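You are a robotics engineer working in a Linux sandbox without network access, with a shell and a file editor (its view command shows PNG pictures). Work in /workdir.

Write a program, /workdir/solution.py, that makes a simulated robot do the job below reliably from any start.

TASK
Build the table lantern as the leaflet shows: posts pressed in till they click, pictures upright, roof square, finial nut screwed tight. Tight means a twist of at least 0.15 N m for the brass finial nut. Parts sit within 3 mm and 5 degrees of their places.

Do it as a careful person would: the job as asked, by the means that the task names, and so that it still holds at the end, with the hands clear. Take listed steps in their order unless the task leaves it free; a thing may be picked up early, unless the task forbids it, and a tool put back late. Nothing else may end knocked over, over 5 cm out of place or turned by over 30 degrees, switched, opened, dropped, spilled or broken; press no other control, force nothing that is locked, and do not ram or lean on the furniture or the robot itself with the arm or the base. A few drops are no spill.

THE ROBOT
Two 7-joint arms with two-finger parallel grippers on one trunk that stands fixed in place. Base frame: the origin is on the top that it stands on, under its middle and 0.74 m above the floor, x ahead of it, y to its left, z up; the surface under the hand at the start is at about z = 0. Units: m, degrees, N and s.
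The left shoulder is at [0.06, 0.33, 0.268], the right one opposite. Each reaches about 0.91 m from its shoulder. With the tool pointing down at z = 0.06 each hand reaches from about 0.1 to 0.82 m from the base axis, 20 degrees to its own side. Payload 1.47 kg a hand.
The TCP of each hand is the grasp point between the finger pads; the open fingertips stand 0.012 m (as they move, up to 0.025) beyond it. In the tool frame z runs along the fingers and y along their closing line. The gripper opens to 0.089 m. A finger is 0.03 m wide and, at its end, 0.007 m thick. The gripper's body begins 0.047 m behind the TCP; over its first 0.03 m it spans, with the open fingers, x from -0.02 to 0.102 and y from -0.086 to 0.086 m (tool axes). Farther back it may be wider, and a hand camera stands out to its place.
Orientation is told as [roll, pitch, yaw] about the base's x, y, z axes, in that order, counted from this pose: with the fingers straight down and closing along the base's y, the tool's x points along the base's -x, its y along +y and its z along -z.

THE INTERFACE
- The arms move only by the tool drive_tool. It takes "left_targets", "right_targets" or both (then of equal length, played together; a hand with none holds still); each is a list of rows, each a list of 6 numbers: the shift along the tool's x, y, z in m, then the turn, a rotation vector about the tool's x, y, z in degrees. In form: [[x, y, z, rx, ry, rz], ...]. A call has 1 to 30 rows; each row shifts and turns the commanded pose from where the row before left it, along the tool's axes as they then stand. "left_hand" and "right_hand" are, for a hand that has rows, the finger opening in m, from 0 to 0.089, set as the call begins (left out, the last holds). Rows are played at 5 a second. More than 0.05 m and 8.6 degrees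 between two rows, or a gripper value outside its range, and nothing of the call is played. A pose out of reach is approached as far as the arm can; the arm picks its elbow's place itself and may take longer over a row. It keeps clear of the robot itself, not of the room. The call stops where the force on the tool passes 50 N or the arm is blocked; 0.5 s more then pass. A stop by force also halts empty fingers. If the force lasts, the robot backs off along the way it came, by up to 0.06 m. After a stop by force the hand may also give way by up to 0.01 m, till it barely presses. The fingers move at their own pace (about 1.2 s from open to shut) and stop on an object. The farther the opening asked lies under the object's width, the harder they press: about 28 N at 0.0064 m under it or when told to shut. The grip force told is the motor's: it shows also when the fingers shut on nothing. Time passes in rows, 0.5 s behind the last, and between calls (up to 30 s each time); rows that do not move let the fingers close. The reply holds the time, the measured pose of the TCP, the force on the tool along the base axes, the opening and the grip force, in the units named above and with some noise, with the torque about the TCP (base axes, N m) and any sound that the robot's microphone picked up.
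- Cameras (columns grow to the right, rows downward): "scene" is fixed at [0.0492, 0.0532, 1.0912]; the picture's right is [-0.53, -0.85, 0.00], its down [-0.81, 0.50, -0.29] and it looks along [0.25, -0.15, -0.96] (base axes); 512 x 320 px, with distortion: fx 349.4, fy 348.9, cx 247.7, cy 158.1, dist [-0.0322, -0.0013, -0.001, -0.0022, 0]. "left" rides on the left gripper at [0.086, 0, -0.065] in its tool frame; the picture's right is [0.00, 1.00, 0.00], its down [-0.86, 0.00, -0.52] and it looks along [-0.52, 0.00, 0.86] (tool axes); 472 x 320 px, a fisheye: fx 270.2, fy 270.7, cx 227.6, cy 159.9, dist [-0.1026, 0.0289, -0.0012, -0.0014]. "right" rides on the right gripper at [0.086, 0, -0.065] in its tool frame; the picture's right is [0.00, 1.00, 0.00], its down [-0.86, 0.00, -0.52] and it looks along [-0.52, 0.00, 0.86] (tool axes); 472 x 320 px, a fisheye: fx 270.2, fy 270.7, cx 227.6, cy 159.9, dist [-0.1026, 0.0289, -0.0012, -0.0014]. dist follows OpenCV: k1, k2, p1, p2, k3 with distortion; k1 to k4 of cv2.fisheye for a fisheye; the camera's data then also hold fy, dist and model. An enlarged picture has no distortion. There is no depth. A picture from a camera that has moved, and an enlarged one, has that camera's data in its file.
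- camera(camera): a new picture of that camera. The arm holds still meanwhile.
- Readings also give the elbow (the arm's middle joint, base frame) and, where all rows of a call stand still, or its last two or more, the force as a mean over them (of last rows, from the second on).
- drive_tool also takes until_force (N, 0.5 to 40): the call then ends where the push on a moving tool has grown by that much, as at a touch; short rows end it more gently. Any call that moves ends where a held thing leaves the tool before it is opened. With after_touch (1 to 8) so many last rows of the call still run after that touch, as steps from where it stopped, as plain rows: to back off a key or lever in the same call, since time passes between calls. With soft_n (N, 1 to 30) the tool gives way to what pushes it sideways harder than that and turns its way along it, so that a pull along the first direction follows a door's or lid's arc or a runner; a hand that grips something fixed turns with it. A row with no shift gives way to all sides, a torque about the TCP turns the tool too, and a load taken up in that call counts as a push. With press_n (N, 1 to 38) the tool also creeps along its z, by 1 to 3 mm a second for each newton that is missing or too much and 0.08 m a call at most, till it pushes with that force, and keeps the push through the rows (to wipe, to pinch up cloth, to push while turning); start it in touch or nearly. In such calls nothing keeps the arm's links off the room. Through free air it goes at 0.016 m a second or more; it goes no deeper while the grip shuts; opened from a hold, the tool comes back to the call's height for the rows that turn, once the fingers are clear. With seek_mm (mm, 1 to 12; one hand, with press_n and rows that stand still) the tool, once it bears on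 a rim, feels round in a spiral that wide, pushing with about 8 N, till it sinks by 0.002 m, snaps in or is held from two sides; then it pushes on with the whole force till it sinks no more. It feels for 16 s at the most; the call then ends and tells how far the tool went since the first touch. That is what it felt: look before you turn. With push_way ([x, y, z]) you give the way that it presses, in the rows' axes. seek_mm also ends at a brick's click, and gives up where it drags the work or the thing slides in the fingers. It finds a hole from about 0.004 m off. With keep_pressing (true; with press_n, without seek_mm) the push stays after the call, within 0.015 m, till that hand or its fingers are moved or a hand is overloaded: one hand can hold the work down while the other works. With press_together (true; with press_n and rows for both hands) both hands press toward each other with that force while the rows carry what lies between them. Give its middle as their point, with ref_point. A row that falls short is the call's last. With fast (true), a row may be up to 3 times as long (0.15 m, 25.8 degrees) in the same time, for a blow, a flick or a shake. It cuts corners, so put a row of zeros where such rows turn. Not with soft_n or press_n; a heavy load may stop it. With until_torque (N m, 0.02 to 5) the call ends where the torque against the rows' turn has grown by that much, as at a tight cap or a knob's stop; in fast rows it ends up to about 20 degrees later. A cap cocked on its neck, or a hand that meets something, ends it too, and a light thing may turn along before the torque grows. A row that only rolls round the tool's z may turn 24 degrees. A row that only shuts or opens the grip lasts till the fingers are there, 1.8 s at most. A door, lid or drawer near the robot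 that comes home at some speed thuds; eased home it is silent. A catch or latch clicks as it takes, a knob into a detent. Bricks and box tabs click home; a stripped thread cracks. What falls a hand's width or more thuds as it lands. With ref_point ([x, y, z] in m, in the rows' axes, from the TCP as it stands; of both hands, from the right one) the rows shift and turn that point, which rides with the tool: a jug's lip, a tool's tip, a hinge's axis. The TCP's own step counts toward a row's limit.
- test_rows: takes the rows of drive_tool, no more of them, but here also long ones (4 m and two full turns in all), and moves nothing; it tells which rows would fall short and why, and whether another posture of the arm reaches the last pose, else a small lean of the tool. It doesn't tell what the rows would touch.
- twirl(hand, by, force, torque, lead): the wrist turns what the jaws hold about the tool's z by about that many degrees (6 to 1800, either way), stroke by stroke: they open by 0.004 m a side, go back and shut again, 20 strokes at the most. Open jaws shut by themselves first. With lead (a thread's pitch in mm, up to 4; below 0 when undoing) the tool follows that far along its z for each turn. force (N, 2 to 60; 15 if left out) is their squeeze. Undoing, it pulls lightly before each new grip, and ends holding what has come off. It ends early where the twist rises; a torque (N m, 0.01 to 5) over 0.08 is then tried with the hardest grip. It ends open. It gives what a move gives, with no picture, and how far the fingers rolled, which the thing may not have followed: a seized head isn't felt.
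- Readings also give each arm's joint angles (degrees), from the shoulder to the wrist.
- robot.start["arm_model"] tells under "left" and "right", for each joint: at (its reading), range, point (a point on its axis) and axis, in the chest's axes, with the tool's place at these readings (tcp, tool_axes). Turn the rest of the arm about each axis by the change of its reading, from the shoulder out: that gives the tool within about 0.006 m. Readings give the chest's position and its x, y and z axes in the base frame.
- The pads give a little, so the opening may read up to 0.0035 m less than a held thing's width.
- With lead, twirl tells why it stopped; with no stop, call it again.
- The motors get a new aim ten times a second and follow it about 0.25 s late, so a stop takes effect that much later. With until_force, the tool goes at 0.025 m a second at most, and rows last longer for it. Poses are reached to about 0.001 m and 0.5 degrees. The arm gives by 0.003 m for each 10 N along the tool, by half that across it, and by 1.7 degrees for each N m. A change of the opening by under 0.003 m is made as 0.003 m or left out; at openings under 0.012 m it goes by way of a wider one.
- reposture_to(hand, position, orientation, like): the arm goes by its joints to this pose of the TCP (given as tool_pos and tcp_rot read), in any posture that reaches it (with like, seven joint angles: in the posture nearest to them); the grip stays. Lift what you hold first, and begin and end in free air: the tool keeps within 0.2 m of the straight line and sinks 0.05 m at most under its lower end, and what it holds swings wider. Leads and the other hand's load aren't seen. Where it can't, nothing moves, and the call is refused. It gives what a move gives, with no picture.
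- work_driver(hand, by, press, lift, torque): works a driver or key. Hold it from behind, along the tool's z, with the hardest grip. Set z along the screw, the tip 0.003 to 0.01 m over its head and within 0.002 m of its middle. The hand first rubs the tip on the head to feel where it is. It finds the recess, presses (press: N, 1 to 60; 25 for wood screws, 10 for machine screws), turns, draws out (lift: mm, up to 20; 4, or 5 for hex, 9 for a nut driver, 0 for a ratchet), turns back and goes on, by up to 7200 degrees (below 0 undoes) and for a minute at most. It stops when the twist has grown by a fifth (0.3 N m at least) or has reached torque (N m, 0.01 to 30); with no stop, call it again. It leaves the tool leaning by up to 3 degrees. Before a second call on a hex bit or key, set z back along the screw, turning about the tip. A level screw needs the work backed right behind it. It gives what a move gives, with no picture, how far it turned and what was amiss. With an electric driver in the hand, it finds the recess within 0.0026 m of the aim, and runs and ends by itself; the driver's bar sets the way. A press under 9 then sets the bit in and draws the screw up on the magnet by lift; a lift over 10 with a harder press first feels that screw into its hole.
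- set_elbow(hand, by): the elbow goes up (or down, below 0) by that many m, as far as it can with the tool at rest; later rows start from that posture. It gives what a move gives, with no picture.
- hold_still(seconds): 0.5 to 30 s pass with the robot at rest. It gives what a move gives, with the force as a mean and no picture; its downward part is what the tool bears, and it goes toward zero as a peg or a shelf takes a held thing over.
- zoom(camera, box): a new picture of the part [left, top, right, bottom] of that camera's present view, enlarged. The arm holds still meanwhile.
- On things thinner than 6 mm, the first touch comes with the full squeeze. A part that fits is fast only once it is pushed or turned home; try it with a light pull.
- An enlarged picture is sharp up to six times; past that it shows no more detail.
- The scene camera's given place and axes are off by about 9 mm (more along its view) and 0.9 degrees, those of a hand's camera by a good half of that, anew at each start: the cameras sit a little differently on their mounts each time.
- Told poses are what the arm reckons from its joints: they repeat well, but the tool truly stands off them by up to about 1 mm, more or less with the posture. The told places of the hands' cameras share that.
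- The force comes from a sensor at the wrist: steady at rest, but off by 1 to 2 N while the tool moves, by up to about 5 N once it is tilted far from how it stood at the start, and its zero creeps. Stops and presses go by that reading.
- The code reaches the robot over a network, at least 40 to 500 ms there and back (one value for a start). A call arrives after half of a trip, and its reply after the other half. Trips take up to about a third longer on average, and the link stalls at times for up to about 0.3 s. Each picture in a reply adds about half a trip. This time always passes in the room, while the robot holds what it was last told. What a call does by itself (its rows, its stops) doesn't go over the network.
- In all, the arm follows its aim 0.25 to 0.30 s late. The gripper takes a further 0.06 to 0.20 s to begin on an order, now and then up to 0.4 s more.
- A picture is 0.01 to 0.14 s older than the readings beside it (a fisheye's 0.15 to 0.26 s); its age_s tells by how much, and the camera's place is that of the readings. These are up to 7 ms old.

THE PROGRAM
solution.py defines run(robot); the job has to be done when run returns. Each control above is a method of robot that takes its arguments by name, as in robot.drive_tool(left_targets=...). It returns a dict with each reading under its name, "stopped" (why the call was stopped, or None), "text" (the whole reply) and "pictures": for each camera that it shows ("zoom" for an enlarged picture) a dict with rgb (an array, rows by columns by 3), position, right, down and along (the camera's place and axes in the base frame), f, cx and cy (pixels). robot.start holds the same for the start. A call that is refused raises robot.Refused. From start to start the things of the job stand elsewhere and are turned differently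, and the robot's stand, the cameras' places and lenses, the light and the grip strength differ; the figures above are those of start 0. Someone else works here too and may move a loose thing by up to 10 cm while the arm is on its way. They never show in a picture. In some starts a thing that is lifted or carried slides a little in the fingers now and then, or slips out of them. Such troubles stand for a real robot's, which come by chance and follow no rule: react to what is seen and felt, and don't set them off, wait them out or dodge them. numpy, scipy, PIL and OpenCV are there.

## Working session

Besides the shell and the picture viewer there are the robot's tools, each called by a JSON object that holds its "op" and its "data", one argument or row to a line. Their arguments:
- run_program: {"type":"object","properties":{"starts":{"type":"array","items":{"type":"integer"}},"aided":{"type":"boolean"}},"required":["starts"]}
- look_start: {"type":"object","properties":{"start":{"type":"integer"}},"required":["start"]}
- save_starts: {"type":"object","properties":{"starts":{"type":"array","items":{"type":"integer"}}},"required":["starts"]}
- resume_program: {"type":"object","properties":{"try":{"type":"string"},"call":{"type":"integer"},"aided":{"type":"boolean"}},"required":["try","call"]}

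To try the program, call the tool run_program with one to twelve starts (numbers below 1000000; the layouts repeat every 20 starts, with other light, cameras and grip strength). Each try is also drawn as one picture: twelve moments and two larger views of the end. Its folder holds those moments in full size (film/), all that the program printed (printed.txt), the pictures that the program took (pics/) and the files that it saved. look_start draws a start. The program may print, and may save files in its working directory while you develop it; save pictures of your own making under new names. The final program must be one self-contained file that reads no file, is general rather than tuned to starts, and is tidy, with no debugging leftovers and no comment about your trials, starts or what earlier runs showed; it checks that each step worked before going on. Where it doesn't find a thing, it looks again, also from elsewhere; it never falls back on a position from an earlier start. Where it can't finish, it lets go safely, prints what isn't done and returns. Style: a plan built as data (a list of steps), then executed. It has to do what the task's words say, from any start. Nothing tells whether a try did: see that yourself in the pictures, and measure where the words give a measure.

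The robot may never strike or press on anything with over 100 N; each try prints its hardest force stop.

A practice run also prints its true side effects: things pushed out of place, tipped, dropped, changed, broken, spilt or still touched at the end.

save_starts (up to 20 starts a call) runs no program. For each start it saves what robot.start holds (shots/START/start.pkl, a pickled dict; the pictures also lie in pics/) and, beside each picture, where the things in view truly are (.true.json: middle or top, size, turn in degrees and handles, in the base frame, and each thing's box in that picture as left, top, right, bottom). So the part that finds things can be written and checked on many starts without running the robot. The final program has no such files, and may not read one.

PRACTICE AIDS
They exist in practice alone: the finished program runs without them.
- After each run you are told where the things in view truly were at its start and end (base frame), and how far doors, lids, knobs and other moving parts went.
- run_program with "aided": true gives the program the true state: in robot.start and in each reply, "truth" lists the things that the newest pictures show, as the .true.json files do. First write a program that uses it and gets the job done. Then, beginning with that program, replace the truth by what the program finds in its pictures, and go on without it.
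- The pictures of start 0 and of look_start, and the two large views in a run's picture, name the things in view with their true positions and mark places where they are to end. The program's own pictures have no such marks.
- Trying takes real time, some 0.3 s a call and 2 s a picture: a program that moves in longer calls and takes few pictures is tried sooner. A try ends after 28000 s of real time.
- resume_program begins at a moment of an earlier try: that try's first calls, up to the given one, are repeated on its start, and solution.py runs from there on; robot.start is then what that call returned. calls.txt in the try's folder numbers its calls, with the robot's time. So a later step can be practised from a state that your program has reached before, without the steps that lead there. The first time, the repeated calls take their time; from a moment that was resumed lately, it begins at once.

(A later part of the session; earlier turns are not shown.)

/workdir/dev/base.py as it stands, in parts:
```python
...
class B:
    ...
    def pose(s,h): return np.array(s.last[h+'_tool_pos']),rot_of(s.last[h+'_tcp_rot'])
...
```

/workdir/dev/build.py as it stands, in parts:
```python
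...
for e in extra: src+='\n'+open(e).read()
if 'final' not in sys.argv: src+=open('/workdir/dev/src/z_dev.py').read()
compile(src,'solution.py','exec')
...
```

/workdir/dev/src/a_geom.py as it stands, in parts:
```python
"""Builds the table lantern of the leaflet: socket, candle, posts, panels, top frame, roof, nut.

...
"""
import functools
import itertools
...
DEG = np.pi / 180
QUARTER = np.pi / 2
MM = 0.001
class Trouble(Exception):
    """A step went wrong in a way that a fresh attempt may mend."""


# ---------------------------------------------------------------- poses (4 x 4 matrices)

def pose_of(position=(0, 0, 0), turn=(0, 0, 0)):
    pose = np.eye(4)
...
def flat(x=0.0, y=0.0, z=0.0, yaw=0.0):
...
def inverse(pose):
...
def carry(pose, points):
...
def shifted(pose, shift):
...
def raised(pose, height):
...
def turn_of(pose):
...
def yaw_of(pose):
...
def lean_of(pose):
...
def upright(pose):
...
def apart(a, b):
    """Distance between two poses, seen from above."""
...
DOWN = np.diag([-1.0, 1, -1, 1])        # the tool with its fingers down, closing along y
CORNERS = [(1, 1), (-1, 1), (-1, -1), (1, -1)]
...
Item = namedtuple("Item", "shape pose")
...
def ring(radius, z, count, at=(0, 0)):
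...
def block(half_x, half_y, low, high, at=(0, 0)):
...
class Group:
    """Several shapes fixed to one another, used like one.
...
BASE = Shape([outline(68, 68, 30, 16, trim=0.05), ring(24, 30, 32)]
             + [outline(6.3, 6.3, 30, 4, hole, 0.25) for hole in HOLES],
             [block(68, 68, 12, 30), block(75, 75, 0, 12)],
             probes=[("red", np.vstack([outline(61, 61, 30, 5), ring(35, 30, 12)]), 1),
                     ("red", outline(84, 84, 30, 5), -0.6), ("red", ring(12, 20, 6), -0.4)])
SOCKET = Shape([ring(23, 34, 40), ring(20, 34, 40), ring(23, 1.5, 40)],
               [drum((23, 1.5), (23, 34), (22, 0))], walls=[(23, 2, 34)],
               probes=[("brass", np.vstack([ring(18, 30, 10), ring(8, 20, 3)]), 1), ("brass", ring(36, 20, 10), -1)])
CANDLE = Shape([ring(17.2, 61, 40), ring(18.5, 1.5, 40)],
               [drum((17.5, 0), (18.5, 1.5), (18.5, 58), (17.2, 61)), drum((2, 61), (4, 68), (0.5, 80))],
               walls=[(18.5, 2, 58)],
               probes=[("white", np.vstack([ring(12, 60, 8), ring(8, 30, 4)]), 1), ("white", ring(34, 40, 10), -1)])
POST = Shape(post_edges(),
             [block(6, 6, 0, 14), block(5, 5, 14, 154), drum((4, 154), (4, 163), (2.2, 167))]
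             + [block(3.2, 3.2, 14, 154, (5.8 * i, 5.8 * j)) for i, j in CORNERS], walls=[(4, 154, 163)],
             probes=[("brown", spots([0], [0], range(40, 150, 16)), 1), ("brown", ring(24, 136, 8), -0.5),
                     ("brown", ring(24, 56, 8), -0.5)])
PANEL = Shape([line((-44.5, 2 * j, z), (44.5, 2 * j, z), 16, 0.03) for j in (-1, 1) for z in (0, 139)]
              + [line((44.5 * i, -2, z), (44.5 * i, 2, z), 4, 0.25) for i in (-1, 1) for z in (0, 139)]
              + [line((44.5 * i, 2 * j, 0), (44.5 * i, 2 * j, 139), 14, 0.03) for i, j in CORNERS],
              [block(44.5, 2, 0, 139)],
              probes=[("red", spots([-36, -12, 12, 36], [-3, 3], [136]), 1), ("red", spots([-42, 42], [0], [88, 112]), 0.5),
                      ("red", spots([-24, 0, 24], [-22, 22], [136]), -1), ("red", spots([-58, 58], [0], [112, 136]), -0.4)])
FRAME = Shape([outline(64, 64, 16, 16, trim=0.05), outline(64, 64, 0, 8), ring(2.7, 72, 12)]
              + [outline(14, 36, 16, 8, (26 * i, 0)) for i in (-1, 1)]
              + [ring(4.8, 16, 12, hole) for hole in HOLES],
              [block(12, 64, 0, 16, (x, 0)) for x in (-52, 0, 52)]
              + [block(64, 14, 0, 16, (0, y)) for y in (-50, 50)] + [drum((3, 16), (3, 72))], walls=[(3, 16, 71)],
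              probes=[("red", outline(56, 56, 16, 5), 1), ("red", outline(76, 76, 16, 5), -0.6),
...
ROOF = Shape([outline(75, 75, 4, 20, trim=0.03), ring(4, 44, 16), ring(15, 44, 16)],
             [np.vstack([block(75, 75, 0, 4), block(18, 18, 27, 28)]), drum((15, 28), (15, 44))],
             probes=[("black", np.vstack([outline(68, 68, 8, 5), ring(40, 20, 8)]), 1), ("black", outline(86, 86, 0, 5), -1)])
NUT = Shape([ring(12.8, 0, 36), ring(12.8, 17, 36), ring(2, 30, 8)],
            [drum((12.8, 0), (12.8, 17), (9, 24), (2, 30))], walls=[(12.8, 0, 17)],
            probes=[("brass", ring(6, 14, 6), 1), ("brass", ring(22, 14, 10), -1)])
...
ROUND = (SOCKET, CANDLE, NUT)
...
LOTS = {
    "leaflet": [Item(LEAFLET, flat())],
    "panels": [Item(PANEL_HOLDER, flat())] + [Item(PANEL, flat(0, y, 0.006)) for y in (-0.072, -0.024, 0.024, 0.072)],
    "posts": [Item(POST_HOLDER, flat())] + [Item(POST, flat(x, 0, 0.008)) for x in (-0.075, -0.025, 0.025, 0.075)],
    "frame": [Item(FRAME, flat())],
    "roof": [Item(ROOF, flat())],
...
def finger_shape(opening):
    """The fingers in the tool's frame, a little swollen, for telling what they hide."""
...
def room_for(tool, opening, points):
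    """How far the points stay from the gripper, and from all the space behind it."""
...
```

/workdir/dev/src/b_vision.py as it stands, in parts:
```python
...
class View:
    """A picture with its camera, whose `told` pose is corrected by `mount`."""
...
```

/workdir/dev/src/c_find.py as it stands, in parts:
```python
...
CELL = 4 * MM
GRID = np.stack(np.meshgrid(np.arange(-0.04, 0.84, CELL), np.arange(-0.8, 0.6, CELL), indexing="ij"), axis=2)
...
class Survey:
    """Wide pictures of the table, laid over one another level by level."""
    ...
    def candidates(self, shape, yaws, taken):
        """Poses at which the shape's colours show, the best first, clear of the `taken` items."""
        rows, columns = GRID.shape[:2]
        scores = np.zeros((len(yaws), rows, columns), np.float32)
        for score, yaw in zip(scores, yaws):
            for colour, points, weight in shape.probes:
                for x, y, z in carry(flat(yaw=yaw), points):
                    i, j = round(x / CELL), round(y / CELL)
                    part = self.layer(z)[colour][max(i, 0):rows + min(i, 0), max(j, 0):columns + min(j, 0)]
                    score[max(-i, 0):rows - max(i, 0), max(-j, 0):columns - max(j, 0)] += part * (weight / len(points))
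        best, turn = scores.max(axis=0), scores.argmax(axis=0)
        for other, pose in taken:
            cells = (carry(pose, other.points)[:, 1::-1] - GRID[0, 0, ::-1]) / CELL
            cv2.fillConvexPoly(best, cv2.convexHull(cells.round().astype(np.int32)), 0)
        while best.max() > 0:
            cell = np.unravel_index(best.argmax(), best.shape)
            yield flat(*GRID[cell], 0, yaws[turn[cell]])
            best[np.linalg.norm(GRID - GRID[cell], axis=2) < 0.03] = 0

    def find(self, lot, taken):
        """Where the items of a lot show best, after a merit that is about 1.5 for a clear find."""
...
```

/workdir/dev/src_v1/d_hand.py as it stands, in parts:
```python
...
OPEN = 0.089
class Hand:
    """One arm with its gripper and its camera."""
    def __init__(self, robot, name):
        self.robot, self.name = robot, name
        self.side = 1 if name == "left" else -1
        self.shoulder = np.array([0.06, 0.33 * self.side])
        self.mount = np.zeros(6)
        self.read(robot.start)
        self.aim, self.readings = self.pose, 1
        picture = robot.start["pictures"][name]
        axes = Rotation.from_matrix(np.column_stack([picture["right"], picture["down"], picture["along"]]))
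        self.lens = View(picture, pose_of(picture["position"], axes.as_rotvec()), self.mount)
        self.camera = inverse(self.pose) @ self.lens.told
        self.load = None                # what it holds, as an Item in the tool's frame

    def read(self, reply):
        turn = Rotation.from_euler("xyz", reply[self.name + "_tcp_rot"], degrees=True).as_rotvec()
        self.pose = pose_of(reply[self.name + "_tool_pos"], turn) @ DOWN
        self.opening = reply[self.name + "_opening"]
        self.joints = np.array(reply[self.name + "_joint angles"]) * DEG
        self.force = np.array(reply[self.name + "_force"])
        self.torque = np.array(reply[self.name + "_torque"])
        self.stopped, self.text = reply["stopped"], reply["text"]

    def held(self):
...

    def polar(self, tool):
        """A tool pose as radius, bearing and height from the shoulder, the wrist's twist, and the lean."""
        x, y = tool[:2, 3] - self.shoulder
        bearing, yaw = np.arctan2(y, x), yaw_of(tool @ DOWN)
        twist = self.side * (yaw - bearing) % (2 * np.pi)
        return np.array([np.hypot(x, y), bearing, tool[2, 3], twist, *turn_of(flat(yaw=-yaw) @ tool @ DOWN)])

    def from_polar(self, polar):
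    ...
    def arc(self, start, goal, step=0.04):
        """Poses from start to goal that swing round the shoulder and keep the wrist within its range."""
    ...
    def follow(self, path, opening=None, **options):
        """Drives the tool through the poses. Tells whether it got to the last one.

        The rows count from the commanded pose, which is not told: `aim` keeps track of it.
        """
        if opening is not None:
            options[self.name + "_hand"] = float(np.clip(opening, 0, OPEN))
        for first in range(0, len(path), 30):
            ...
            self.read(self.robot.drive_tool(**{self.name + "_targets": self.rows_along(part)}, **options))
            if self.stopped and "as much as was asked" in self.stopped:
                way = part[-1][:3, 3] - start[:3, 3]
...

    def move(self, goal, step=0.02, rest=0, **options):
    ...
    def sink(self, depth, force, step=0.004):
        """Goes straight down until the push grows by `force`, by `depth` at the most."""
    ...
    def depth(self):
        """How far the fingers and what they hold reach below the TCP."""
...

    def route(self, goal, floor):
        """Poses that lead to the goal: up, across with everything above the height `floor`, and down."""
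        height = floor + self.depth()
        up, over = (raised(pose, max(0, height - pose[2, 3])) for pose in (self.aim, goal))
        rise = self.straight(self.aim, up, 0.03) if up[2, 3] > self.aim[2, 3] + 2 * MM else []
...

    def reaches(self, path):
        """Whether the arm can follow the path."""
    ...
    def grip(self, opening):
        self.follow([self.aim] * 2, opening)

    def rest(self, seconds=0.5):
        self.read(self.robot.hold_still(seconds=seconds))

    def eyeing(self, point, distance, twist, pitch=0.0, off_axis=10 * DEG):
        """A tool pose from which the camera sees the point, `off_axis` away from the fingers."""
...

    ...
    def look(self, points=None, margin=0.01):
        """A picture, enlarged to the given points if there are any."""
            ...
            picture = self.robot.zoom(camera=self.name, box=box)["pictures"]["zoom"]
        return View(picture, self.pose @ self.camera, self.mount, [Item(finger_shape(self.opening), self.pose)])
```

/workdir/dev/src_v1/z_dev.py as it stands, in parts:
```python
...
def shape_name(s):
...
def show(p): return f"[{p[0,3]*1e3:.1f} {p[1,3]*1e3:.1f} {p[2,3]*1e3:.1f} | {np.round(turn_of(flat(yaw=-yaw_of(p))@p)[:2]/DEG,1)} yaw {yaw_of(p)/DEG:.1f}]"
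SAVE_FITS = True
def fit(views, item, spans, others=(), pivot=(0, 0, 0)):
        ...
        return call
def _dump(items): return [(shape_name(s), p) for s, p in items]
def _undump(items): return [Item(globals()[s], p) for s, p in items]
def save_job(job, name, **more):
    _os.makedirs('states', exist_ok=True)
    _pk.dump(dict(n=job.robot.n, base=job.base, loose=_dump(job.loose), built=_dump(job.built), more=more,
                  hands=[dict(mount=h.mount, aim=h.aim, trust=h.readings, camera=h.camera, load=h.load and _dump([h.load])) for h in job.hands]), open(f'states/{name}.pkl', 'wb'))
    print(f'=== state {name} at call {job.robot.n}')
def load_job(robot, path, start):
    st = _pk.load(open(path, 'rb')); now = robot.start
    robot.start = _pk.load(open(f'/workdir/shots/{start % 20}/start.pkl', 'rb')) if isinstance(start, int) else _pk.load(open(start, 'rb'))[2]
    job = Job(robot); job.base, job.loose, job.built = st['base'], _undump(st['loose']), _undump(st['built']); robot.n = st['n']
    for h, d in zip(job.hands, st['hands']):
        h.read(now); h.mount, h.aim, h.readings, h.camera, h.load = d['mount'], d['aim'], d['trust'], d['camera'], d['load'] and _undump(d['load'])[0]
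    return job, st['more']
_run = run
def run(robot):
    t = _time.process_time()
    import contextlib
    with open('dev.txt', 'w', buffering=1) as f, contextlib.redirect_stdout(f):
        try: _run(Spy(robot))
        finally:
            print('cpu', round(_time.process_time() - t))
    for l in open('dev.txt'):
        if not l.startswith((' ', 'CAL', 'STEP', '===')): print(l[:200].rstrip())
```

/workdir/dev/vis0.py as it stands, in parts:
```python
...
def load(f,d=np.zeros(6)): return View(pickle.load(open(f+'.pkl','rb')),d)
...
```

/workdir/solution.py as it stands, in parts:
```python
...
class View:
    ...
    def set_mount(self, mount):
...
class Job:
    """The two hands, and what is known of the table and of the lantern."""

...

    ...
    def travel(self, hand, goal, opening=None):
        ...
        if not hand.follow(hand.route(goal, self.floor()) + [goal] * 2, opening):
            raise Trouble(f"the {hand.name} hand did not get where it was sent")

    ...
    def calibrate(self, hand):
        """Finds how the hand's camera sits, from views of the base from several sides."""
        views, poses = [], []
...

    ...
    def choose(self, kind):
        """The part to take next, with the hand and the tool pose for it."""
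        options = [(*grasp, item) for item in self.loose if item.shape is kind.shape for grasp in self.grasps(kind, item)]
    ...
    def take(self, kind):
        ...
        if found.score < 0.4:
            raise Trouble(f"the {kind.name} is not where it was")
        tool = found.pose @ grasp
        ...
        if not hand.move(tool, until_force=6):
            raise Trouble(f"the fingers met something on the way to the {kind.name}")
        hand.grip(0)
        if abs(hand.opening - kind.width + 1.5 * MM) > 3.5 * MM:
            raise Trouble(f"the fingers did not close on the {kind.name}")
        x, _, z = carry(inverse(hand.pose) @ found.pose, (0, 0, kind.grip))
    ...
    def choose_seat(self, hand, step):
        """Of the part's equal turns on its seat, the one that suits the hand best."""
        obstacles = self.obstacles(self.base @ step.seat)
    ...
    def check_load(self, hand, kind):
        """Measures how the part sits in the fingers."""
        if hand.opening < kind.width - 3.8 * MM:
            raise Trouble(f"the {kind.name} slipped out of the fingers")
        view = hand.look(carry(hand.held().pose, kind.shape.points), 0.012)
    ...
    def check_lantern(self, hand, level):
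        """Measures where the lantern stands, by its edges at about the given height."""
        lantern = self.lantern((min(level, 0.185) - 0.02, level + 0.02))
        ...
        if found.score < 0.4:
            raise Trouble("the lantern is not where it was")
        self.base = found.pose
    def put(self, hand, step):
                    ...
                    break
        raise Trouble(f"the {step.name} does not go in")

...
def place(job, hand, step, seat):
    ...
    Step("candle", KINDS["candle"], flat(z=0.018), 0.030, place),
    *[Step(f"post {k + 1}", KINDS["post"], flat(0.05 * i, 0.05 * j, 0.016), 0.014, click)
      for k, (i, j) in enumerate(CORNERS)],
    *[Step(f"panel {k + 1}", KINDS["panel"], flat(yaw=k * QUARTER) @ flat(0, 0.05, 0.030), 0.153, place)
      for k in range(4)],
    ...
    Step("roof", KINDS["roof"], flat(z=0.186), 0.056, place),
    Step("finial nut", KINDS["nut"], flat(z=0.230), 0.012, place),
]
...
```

View /workdir/v/a.png

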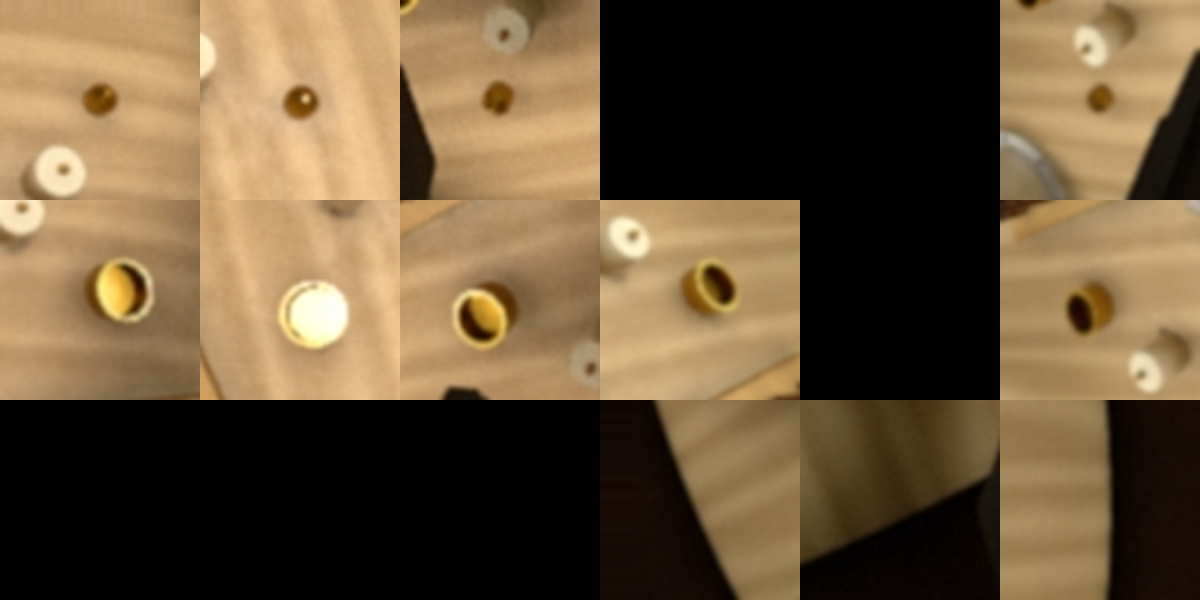

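```bash
cd /workdir; python3 - <<'E'
p='dev/src/c_find.py'; s=open(p).read()
s=s.replace('''            cells = (carry(pose, other.points)[:, 1::-1] - GRID[0, 0, ::-1]) / CELL
            cv2.fillConvexPoly(best, cv2.convexHull(cells.round().astype(np.int32)), 0)
''','''            cells = (carry(pose, other.points)[:, 1::-1] - GRID[0, 0, ::-1]) / CELL
            border = cv2.convexHull(cells.round().astype(np.int32))
            cv2.polylines(cv2.fillConvexPoly(best, border, 0), [border], True, 0, round(0.024 / CELL))
''')
open(p,'w').write(s)

p='dev/src/d_hand.py'; s=open(p).read()
s=s.replace('''        self.mount = np.zeros(6)
        self.read(robot.start)
''','''        self.mount, self.calibrated = np.zeros(6), False
        self.clicks = 0
        self.read(robot.start)
''')
s=s.replace('''        self.torque = np.array(reply[self.name + "_torque"])
        self.stopped, self.text = reply["stopped"], reply["text"]
''','''        self.stopped = reply["stopped"] or ""
        self.clicks += "snap" in reply["text"] or "click" in reply["text"]
''')
s=s.replace('if self.stopped and "as much as was asked" in self.stopped:','if "as much as was asked" in self.stopped:')
s=s.replace('''    def route(self, goal, floor):
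        """Poses that lead to the goal: up, across with everything above the height `floor`, and down."""
        height = floor + self.depth()
''','''    def strain(self, tool):
        """How far a tool pose lies outside the arm's easy reach."""
        wrist = tool[:3, 3] - 0.247 * tool[:3, 2] - [*self.shoulder, 0.268]
        span = np.hypot(np.hypot(*wrist[:2]) - 0.076, wrist[2])
        return max(0, span - 0.61, 0.14 - span)

    def route(self, goal, floor):
        """Poses that lead to the goal: up, across with everything above the height `floor`, and down."""
        height = floor + self.depth()
''')
s=s.replace('''    def eyeing(self''','''    def twirl(self, degrees, torque):
        """Screws on what lies between the fingers. Tells whether the twist rose to the torque."""
        self.read(self.robot.twirl(hand=self.name, by=degrees, force=15, torque=torque, lead=1.0))
        self.aim, self.readings = self.pose, 1
        return "rose to the torque" in self.stopped

    def unwind(self):
        """Brings the elbow back over the arm, with the tool where it is."""
        _, bearing, _, twist = self.polar(self.pose)[:4] / DEG
        turn = Rotation.from_matrix((self.pose @ DOWN)[:3, :3]).as_euler("xyz", degrees=True)
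        self.read(self.robot.reposture_to(hand=self.name, position=self.pose[:3, 3].tolist(), orientation=turn.tolist(),
                                          like=[-self.side * bearing, -29, 0, 127, 0, 82, twist - 180]))
        self.aim, self.readings = self.pose, 1

    def eyeing(self''')
s=s.replace('''        return View(picture, self.pose @ self.camera, self.mount, [Item(finger_shape(self.opening), self.pose)])
''','''        return View(picture, self.pose @ self.camera, self.mount, [Item(finger_shape(self.opening), self.pose)])
''')
open(p,'w').write(s)
E
grep -n "joint angles" runs/017_start8/dev.txt | head -2; grep -o "p=\[[^]]*\] r=\[[^]]*\]\| [lr][0-9]* \|J=\[[^]]*\]" runs/017_start8/dev.txt | paste - - - | head -24; grep -n "repost" runs/01[78]*/dev.txt | cut -c1-300 | head
```

```text
 l20 	p=[271.5,583.0,330.1] r=[0.0,-0.1,110.2]	J=[-14,-34,-26,127,-14,84,-105]
 r16 	p=[272.2,-582.3,329.5] r=[-0.2,-0.1,109.8]	J=[-48,-29,-2,127,-1,82,21]
 r0 	p=[272.4,-582.3,329.5] r=[-0.1,-0.1,109.7]	J=[-48,-29,-2,127,-1,82,21]
 r13 	p=[389.6,-329.7,329.7] r=[0.0,-0.1,-179.8]	J=[-19,-30,14,127,7,82,-8]
 r0 	p=[389.6,-329.8,329.6] r=[0.0,-0.1,-180.0]	J=[-19,-30,14,127,7,82,-7]
```

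```bash
cd /workdir; cat > dev/src/e_job.py <<'E'
# ---------------------------------------------------------------- the job

# width: between the fingers; grip: height of the TCP on the part; gap: opening for the approach;
# period: the turn after which the part is the same; aside: how far it is held aside to see the lantern
Kind = namedtuple("Kind", "name shape width grip gap period aside")
KINDS = {kind.name: kind for kind in [
    Kind("socket", SOCKET, 0.046, 0.0405, 0.070, 15 * DEG, 0),
    Kind("candle", CANDLE, 0.037, 0.060, 0.060, 15 * DEG, 0),
    Kind("post", POST, 0.018, 0.134, 0.040, QUARTER, 0),
    Kind("panel", PANEL, 0.004, 0.127, 0.024, np.pi, 0),
    Kind("frame", FRAME, 0.006, 0.047, 0.030, QUARTER, 0.05),
    Kind("roof", ROOF, 0.030, 0.054, 0.055, QUARTER, 0.08),
    Kind("nut", NUT, 0.026, 0.028, 0.050, 15 * DEG, 0),
]}

# seat: the part's place on the base; entry: how far above it the part first meets the lantern;
# loose: how far above it the part may lie before it is fastened
Step = namedtuple("Step", "name kind seat entry loose fasten")

# Where the hands look for things: x, y and the wrist's twist in degrees. The last is for looking again.
STATIONS = {"left": [(0.33, 0.0, 50), (0.27, 0.22, 100), (0.36, -0.05, 215), (0.40, 0.18, 175)],
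            "right": [(0.34, -0.18, 50), (0.30, -0.42, 95), (0.38, -0.25, 200), (0.48, -0.50, 150)]}
# Views of the base for calibrating a camera: twist in degrees, distance, pitch in degrees.
CLOSE_VIEWS = [(230, 0.29, 0), (170, 0.29, 20), (110, 0.30, 0), (50, 0.40, 0)]
# Where a part that meets a rim is tried next.
TAPS = np.vstack([(0, 0), ring(1.0 * MM, 0, 5)[[0, 2, 4, 1, 3], :2], ring(2.2 * MM, 0, 9)[:, :2]])
ATTEMPTS = 5


class Job:
    """The two hands, and what is known of the table and of the lantern."""

    def __init__(self, robot):
        self.robot = robot
        self.hands = [Hand(robot, "right"), Hand(robot, "left")]
        self.lots, self.missing = dict(LOTS), set(LOTS)
        self.base = flat()              # pose of the lantern's base
        self.built = []                 # Items on the base, in its frame
        self.surveys, self.surveyed = 0, False
        self.tried = []                 # tool poses already chosen in this step

    def lantern(self, levels=(-1, 1)):
        items = [Item(BASE, flat()), *self.built]
        newest = [item for item in items if item.shape is items[-1].shape]
        return Item(Group(items, levels, items[:1] if len(items) < 4 else newest), self.base)

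    def loose(self, but=None):
        return [item for name, lot in self.lots.items() if name not in self.missing for item in lot if item is not but]

    def obstacles(self, places, reach, but=None):
        """Points of the things that stand within reach of any of the places, seen from above."""
        points = np.vstack([carry(pose, shape.skin) for shape, pose in [self.lantern(), *self.loose(but)]])
        near = np.any([np.hypot(*(points[:, :2] - place[:2, 3]).T) < reach for place in places], axis=0)
        return np.vstack([points[near], (0, 0, -1)])

    # ------------------------------------------------------------ getting about

    def route(self, hand, goal):
        """A way to the goal that leads over everything."""
        reach = 0.03 + max(0.05, hand.load.shape.radius if hand.load else 0)
        tallest = self.obstacles([hand.aim, *hand.arc(hand.aim, goal)], reach)[:, 2].max()
        return hand.route(goal, max(tallest, 0.183, self.lantern().shape.top) + 0.03)

    def park(self, hand):
        twist = np.clip(hand.polar(hand.aim)[3], 60 * DEG, 200 * DEG)
        goal = hand.from_polar([0.33, hand.side * 50 * DEG, 0.35, twist, 0, 0, 0])
        if apart(hand.pose, goal) > 0.03:
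            hand.follow(self.route(hand, goal))
        if apart(hand.pose, goal) < 0.03 and abs(hand.joints[2]) > 50 * DEG and not hand.load:
            hand.unwind()

    def make_way(self, hand):
        for other in self.hands:
            if other is not hand:
                self.park(other)

    def travel(self, hand, goal, opening=None):
        self.make_way(hand)
        if not hand.follow(self.route(hand, goal) + [goal] * 2, opening):
            raise Trouble(f"the {hand.name} hand did not get where it was sent")

    # ------------------------------------------------------------ finding things

    def overview(self, hand):
        """Wide pictures of the hand's side of the table, from other places each time."""
        views = []
        aside = 0.04 * min(self.surveys, 1) * np.array([np.cos(2 * self.surveys), np.sin(2 * self.surveys), 0])
        for x, y, twist in STATIONS[hand.name][:4 if self.surveys else 3]:
            self.make_way(hand)
            goal = hand.eyeing([x, y, 0] + aside, 0.5, twist * DEG, 20 * DEG)
            hand.follow(self.route(hand, goal) + [goal] * 2, OPEN)
            views.append(hand.look())
        return views

    def calibrate(self, hand, wide):
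        """Finds how the hand's camera sits, from views of the base from several sides."""
        views = []
        for twist, distance, pitch in CLOSE_VIEWS:
            goal = hand.eyeing(carry(self.base, (0, 0, 0.03)), distance, twist * DEG, pitch * DEG)
            self.make_way(hand)
            hand.follow(self.route(hand, goal) + [goal] * 2)
            views.append(hand.look(carry(self.base, BASE.points), 0.02))
        spans = {X: 0.02, Y: 0.02, Z: 0.012, YAW: 5 * DEG}
        fits = [fit([view], Item(BASE, self.base), spans, (), (0, 0, 0.03)) for view in views + wide]
        good = [(view, found.pose) for view, found in zip(views + wide, fits) if found.score > 0.5 and found.count > 100]
        if sum(view in views for view, _ in good) < 3:
            raise Lost("the base is not where it was")
        mount, base, borne = calibrate(*zip(*good))
        if borne < 0.75:
            raise Lost("the views of the base do not agree")
        hand.mount, hand.calibrated, self.base = mount, True, base
        for view in wide:
            view.set_mount(mount)

    def survey(self):
        """Finds the lantern and all that still lies on the table."""
        wide = {hand: self.overview(hand) for hand in self.hands if not hand.load}
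        self.surveys += 1
        views = sum(wide.values(), [])
        survey = Survey(views)
        merit, (lantern,) = survey.find([self.lantern()], [])
        if merit < 0.9:
            raise Lost("the lantern's base was not found")
        self.base = lantern.pose
        for hand in reversed(wide):
            if not hand.calibrated:
                self.calibrate(hand, wide[hand])
                survey = Survey(views)
        taken = [self.lantern()]
        for name, lot in self.lots.items():
            merit, items = survey.find(lot, taken) if lot else (0, lot)
            if merit > 1.0:
                self.lots[name] = items
                self.missing.discard(name)
            taken += [] if name in self.missing else self.lots[name]
        self.surveyed = True

    # ------------------------------------------------------------ taking a part

    def awkwardness(self, hand, tool, opening, obstacles):
        """The cost of a tool pose: nearness to things, turn of the wrist, and having been tried."""
        twist = hand.polar(tool)[3]
        if not 25 * DEG < twist < 335 * DEG:
            return np.inf
        room = room_for(tool, opening, obstacles)
        repeats = sum(apart(tool, old) < 0.02 and abs(yaw_of(inverse(old) @ tool)) < 40 * DEG for old in self.tried)
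        return ((abs(twist - hand.polar(hand.aim)[3]) + abs(twist - 150 * DEG)) * MM + 0.006 * repeats
                + max(0, 0.012 - room) * (1 if room else 3) + hand.strain(tool))

    def grasps(self, step, item):
        """The ways to take the item for the step, as cost, hand and tool pose."""
        kind, seat = step.kind, self.base @ step.seat
        obstacles = self.obstacles([item.pose], 0.15, item)
        height = max(0.213, self.lantern().shape.top + 0.03)
        stops = [flat(*item.pose[:2, 3], height), flat(*seat[:2, 3], height), seat]
        for hand in self.hands:
            cost = (max(hand.strain(raised(stop, kind.grip) @ DOWN) for stop in stops) + 0.01 * apart(hand.pose, seat)
                    + 0.05 * max(np.hypot(*(stop[:2, 3] - hand.shoulder)) for stop in stops))
            for yaw in np.arange(0, 359 * DEG, kind.period):
                for lean in np.array([0, 15, 25] if kind.shape is FRAME else [0]) * DEG:
                    tool = item.pose @ flat(z=kind.grip + 0.015 * lean, yaw=yaw) @ pose_of(turn=(0, -lean, 0)) @ DOWN
                    yield cost + 0.025 * lean + self.awkwardness(hand, tool, kind.gap, obstacles), hand, tool

    def choose(self, step):
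        """The part to take next, with the hand and the tool pose for it."""
        items = [item for item in self.loose() if item.shape is step.kind.shape]
        if not items:
            raise Lost(f"the {step.kind.name} was not found")
        options = [(*grasp, item) for item in items for grasp in self.grasps(step, item) if np.isfinite(grasp[0])]
        for _, hand, tool, item in sorted(options, key=lambda option: option[0])[:16]:
            self.make_way(hand)
            if hand.opening > step.kind.gap + 4 * MM:
                hand.grip(step.kind.gap)
            if hand.reaches(self.route(hand, tool)):
                self.tried.append(tool)
                return item, hand, tool
        raise Lost(f"no {step.kind.name} is within reach")

    def take(self, step):
        kind = step.kind
        item, hand, tool = self.choose(step)
        grasp = inverse(item.pose) @ tool
        clear = kind.shape.top - kind.grip + 0.035
        self.travel(hand, raised(tool, clear + 0.04), kind.gap)
        spans = {X: 0.012, Y: 0.012}
        spans.update({} if kind.shape in ROUND else {YAW: 6 * DEG})
        spans.update({ROLL: 3 * DEG} if kind.shape is PANEL else {})
        view = hand.look(carry(item.pose, kind.shape.points), 0.015)
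        found = fit([view], item, spans, [self.lantern(), *self.loose(item)], (0, 0, min(kind.shape.top, kind.grip + 0.02)))
        if found.score < 0.5:
            raise Lost(f"the {kind.name} is not where it was")
        tool = found.pose @ grasp
        hand.move(raised(tool, clear))
        if not hand.move(tool, until_force=6):
            raise Lost(f"the fingers met something on the way to the {kind.name}")
        hand.grip(0)
        if not hand.holds(kind.width):
            hand.grip(kind.gap)
            raise Lost(f"the fingers did not close on the {kind.name}")
        x, _, z = carry(inverse(hand.pose) @ found.pose, grasp[:3, 3])
        hand.load, hand.origin = Item(kind.shape, pose_of((x, 0, z)) @ inverse(grasp)), found.pose
        self.lots = {name: [other for other in lot if other is not item] for name, lot in self.lots.items()}
        hand.move(raised(hand.aim, 0.03), 0.008)
        return hand

    # ------------------------------------------------------------ putting it in

    def choose_seat(self, hand, step):
        """Of the part's equal turns on its seat, the one that suits the hand best."""
        obstacles = self.obstacles([self.base @ step.seat], 0.15)

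        def tool_at(seat):
            return raised(self.base @ seat @ inverse(hand.load.pose), -0.008)

        seats = [step.seat @ flat(yaw=yaw) for yaw in np.arange(0, 359 * DEG, step.kind.period)]
        seat = min(seats, key=lambda seat: self.awkwardness(hand, tool_at(seat), step.kind.gap, obstacles))
        self.tried.append(tool_at(seat))
        return seat

    def check_load(self, hand, kind):
        """Measures how the part sits in the fingers."""
        if not hand.holds(kind.width):
            raise Trouble(f"the {kind.name} slipped out of the fingers")
        view = hand.look(carry(hand.held().pose, kind.shape.points), 0.012)
        grasp = inverse(hand.load.pose)
        yaw = yaw_of(grasp @ DOWN)
        body = Group([Item(kind.shape, flat(yaw=-yaw))])
        spans = {X: 0.4 * MM if kind.shape in (PANEL, NUT) else 2 * MM, Y: 1.5 * MM, Z: 0.015}
        spans.update({PITCH: 2 * DEG} if kind.shape in (POST, PANEL) else {})
        spans.update({YAW: 3 * DEG} if kind.shape in (FRAME, ROOF) else {})
        found = fit([view], Item(body, hand.held().pose @ flat(z=-0.008, yaw=yaw)), spans, (), (0, 0, kind.grip))
        seen = inverse(hand.pose) @ found.pose @ flat(yaw=-yaw)
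        if found.score > 0.4:
            seen[1, 3] = hand.load.pose[1, 3]
            if PITCH in spans and lean_of(grasp @ seen) < 2 * DEG:
                seen[:3, :3] = hand.load.pose[:3, :3]
            hand.load = Item(kind.shape, seen)

    def check_lantern(self, hand, level):
        """Measures where the lantern stands, by its edges at about the given height."""
        lantern = self.lantern((min(level, 0.185) - 0.02, level + 0.02))
        view = hand.look(carry(self.base, block(0.068, 0.068, min(level, 0.185), level)), 0.005)
        found = fit([view], lantern, {X: 6 * MM, Y: 6 * MM, YAW: 2 * DEG}, [*self.loose(), hand.held()], (0, 0, level))
        if found.score < 0.45:
            raise Lost("the lantern is not where it was")
        self.base = found.pose

    def put(self, hand, step):
        """Brings the held part to its seat. Returns the seat, turned as the part lies on it."""
        seat = self.choose_seat(hand, step)
        pointing = self.base @ seat @ inverse(hand.load.pose) @ DOWN
        lookout = raised(upright(pointing), step.entry + 0.035 + 0.07 * lean_of(pointing))
        self.travel(hand, lookout @ flat(x=step.kind.aside) @ DOWN)
        self.check_load(hand, step.kind)
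        self.check_lantern(hand, step.seat[2, 3] + step.entry)
        if step.kind.aside:
            hand.move(raised(self.base @ seat @ inverse(hand.load.pose), step.entry + 0.03))
        if not self.insert(hand, self.base @ seat, step.entry, step.loose):
            raise Trouble(f"the {step.name} does not go in")
        return seat

    @staticmethod
    def insert(hand, target, entry, loose):
        """Lowers the held part on its target, feeling round for the way in where it meets a rim."""
        goal = target @ inverse(hand.load.pose)
        hand.move(raised(goal, entry + 6 * MM), 0.01)
        for tap, shift in enumerate(TAPS):
            if tap:
                hand.follow([raised(hand.aim, 3 * MM), shifted(goal, (*shift, hand.aim[2, 3] - goal[2, 3] + 3 * MM))])
            for force in (4, 9):
                hand.sink(hand.gap(target) + 8 * MM, force, 0.005 if entry > 0.05 else 0.004)
                if hand.opening < 1.5 * MM:
                    return False
                if hand.gap(target) < loose:
                    return True
                if tap and hand.gap(target) > entry - 1 * MM:
                    break
        return False

    def let_go(self, hand, step, seat):
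        """Opens the hand, and checks that the part stays on its seat."""
        shape = step.kind.shape
        hand.grip(step.kind.gap)
        hand.load = None
        hand.move(raised(hand.aim, shape.top - step.kind.grip + 0.08), 0.025, rest=2)
        item = Item(shape, self.base @ seat)
        view = hand.look(carry(item.pose, shape.points), 0.01)
        spans = {X: 4 * MM, Y: 4 * MM, **({} if shape in ROUND else {YAW: 5 * DEG})}
        found = fit([view], item, spans, [self.lantern()], (0, 0, shape.top))
        self.built.append(Item(shape, seat))
        if found.score < 0.45:
            print(f"The {step.name} does not show on its seat.")

    # ------------------------------------------------------------ steps and their troubles

    def carry_out(self, step):
        self.tried = []
        for attempt in range(1, ATTEMPTS + 1):
            try:
                if not self.surveyed:
                    self.survey()
                hand = next((hand for hand in self.hands if hand.load), None) or self.take(step)
                seat = self.put(hand, step)
                step.fasten(hand, self.base @ seat)
                self.let_go(hand, step, seat)
                return
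            except Trouble as trouble:
                print(f"{step.name}: {trouble}")
                if attempt == ATTEMPTS:
                    raise
                self.recover(step, trouble)

    def recover(self, step, trouble):
        self.surveyed &= not isinstance(trouble, Lost)
        for hand in self.hands:
            if hand.load:
                hand.rest(1.5)
            if hand.load and not hand.holds(step.kind.width):
                self.lots[step.name] = [Item(hand.load.shape, flat(*hand.pose[:2, 3]))]
                self.missing.add(step.name)
                hand.load, self.surveyed = None, False
            if not hand.load:
                self.park(hand)

    def finish(self):
        """Puts back whatever is still held, and takes the hands away."""
        for hand in self.hands:
            if hand.load:
                self.make_way(hand)
                hand.follow(self.route(hand, raised(hand.origin @ inverse(hand.load.pose), 0.04)))
                self.insert(hand, hand.origin, 0.024, 4 * MM)
                hand.grip(hand.opening + 0.02)
                hand.load = None
        for hand in self.hands:
            self.park(hand)


def settle(hand, seat):
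    """Presses a part that lies loose down on its seat."""
    if hand.gap(seat) > 1.5 * MM:
        hand.sink(0.012, 9, 0.002)


def click(hand, seat):
    """Presses a post in, harder each time, till it is heard to click."""
    for force in (19, 25, 33):
        if hand.clicked:
            return
        hand.sink(0.04, force, 0.002)
    if not hand.clicked:
        raise Trouble("the post does not click")


def screw(hand, seat):
    """Turns the nut down its thread till it is tight."""
    for _ in range(6):
        if hand.twirl(1800, 0.25) and hand.gap(seat) < 3 * MM:
            return
    hand.grip(0)
    raise Trouble("the nut does not get tight")


PLAN = [
    Step("socket", KINDS["socket"], flat(z=0.014), 0.016, 0.004, settle),
    Step("candle", KINDS["candle"], flat(z=0.018), 0.030, 0.004, settle),
    *[Step(f"post {k + 1}", KINDS["post"], flat(0.05 * i, 0.05 * j, 0.016), 0.014, 0.005, click)
      for k, (i, j) in enumerate(CORNERS)],
    *[Step(f"panel {k + 1}", KINDS["panel"], flat(yaw=k * QUARTER) @ flat(0, 0.05, 0.030), 0.153, 0.004, settle)
      for k in range(4)],
    Step("top frame", KINDS["frame"], flat(z=0.170), 0.013, 0.004, settle),
    Step("roof", KINDS["roof"], flat(z=0.186), 0.056, 0.004, settle),
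    Step("finial nut", KINDS["nut"], flat(z=0.230), 0.012, 0.009, screw),
]


def run(robot):
    job, steps = Job(robot), list(PLAN)
    try:
        for hand in job.hands[::-1]:
            job.park(hand)
        while steps:
            job.carry_out(steps[0])
            steps.pop(0)
        print("The lantern is built.")
    except (Trouble, robot.Refused) as trouble:
        print(f"Stopped, as {trouble}. Not done: {', '.join(step.name for step in steps)}.")
    job.finish()
E
python3 - <<'E'
p='dev/src/a_geom.py'; s=open(p).read()
s=s.replace('''    """A step went wrong in a way that a fresh attempt may mend."""
''','''    """A step went wrong in a way that a fresh attempt may mend."""


class Lost(Trouble):
    """A thing is not where it was thought to be."""
''')
open(p,'w').write(s)
p='dev/src/d_hand.py'; s=open(p).read()
s=s.replace("        self.clicks = 0\n","        self.clicked = False            # whether a click was heard since the fingers last moved\n")
s=s.replace('''self.clicks += "snap"''','''self.clicked |= "snap"''')
s=s.replace('''        self.follow([self.aim] * 2, opening)
''','''        self.follow([self.aim] * 2, opening)
        self.clicked = False
''')
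s=s.replace('''        self.load = None                # what it holds, as an Item in the tool's frame
''','''        self.load = None                # what it holds, as an Item in the tool's frame
        self.origin = None              # where that was taken from
''')
s=s.replace('''    def polar(self''','''    def holds(self, width):
        return max(width - 3.5 * MM, 1.5 * MM) < self.opening < width + 2.5 * MM

    def gap(self, target):
        """How far the held part is above the target."""
        return self.held().pose[2, 3] - target[2, 3]

    def polar(self''')
open(p,'w').write(s)

p='dev/src/z_dev.py'; s=open(p).read()
a=s.index('def _dump('); b=s.index('_run = run')
s=s[:a]+'''def _dump(items): return [(shape_name(s), p) for s, p in items]
def _undump(items): return [Item(globals()[s], p) for s, p in items]
def save_job(job, name, **more):
    _os.makedirs('states', exist_ok=True)
    _pk.dump(dict(n=job.robot.n, base=job.base, lots={k: _dump(v) for k, v in job.lots.items()}, missing=job.missing, surveys=job.surveys, surveyed=job.surveyed, built=_dump(job.built), more=more,
                  hands=[dict(mount=h.mount, cal=h.calibrated, aim=h.aim, trust=h.readings, camera=h.camera, origin=h.origin, load=h.load and _dump([h.load])) for h in job.hands]), open(f'states/{name}.pkl', 'wb'))
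    print(f'=== state {name} at call {job.robot.n}')
def load_job(robot, run_dir, name):
    st = _pk.load(open(f'/workdir/runs/{run_dir}/states/{name}.pkl', 'rb')); now = robot.start
    first = glob.glob(f'/workdir/runs/*_start{run_dir.split("start")[1]}/log.pkl')
    robot.start = next(r for r in (_pk.load(open(f, 'rb'))[2] for f in sorted(first)) if r['clock'] == 0)
    job = Job(robot); job.base, job.lots, job.built = st['base'], {k: _undump(v) for k, v in st['lots'].items()}, _undump(st['built']); robot.n = st['n']
    job.missing, job.surveys, job.surveyed = st['missing'], st['surveys'], st['surveyed']
    for h, d in zip(job.hands, st['hands']):
        h.read(now); h.mount, h.calibrated, h.aim, h.readings, h.camera, h.origin, h.load = d['mount'], d['cal'], d['aim'], d['trust'], d['camera'], d['origin'], d['load'] and _undump(d['load'])[0]
    return job
import glob
def _wrap(cls, name, before=None, after=None, static=False):
    old = getattr(cls, name)
    def new(*a, **k):
        if before: before(*a, **k)
        r = old(*a, **k)
        if after: after(r, *a, **k)
        return r
    setattr(cls, name, staticmethod(new) if static else new)
_target = [None]
def _step(job, step):
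    save_job(job, f's{[s.name for s in PLAN].index(step.name)}'); print('STEP', step.name)
_wrap(Job, 'carry_out', _step)
_wrap(Job, 'recover', lambda job, step, t: save_job(job, f'r{job.robot.n}'))
_wrap(Job, 'insert', lambda h, t, *a: _target.__setitem__(0, t), static=True)
_wrap(Hand, 'sink', None, lambda r, h, *a: h.load and print('    touch', show(inverse(_target[0]) @ h.held().pose)))
_wrap(Job, 'calibrate', None, lambda r, job, h, w: print('CAL', h.name, np.round(h.mount[:3] * 1e3, 2), np.round(h.mount[3:] / DEG, 2), show(job.base)))
_wrap(Job, 'choose', None, lambda r, job, step: print('    chose', r[1].name, show(r[2] @ DOWN), 'polar', np.round(r[1].polar(r[2])[[0, 3]] / [1, DEG], 2), 'room', round(1e3 * room_for(r[2], step.kind.gap, job.obstacles([r[2]], .15, r[0])), 1)))
def _quiet(*a):
    global SAVE_FITS; SAVE_FITS = False
def _found(r, S, lot, taken):
    global SAVE_FITS; SAVE_FITS = True
    print('    find', shape_name(lot[-1].shape), len(lot), f'{r[0]:.2f}', show(r[1][0].pose), f'moved {apart(r[1][0].pose, lot[0].pose)*1e3:.0f}')
_wrap(Survey, 'find', _quiet, _found)
_old_load = [None]
_wrap(Job, 'check_load', lambda job, h, k: _old_load.__setitem__(0, h.load.pose), lambda r, job, h, k: print('    in hand moved', np.round((h.load.pose - _old_load[0])[:3, 3] * 1e3, 1), np.round(turn_of(h.load.pose @ inverse(_old_load[0])) / DEG, 1)))
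'''+s[b:]
open(p,'w').write(s)
E
python3 dev/build.py; python3 -m pyflakes solution.py 2>/dev/null | head
```

```text
built 1266 lines
```

```bash
cd /workdir; python3 - <<'E'
p='dev/src/d_hand.py'; s=open(p).read()
s=s.replace('''        self.read(self.robot.reposture_to(hand=self.name, position=self.pose[:3, 3].tolist(), orientation=turn.tolist(),
                                          like=[-self.side * bearing, -29, 0, 127, 0, 82, twist - 180]))
        self.aim, self.readings = self.pose, 1
''','''        posture = [float(-self.side * bearing), -29, 0, 127, 0, 82, float(twist - 180)]
        with contextlib.suppress(self.robot.Refused):
            self.read(self.robot.reposture_to(hand=self.name, position=self.pose[:3, 3].tolist(),
                                              orientation=turn.tolist(), like=posture))
            self.aim, self.readings = self.pose, 1
''')
open(p,'w').write(s)
p='dev/src/a_geom.py'; s=open(p).read()
s=s.replace('import functools','import contextlib\nimport functools')
open(p,'w').write(s)
E
python3 dev/build.py
```

```text
built 1269 lines
```

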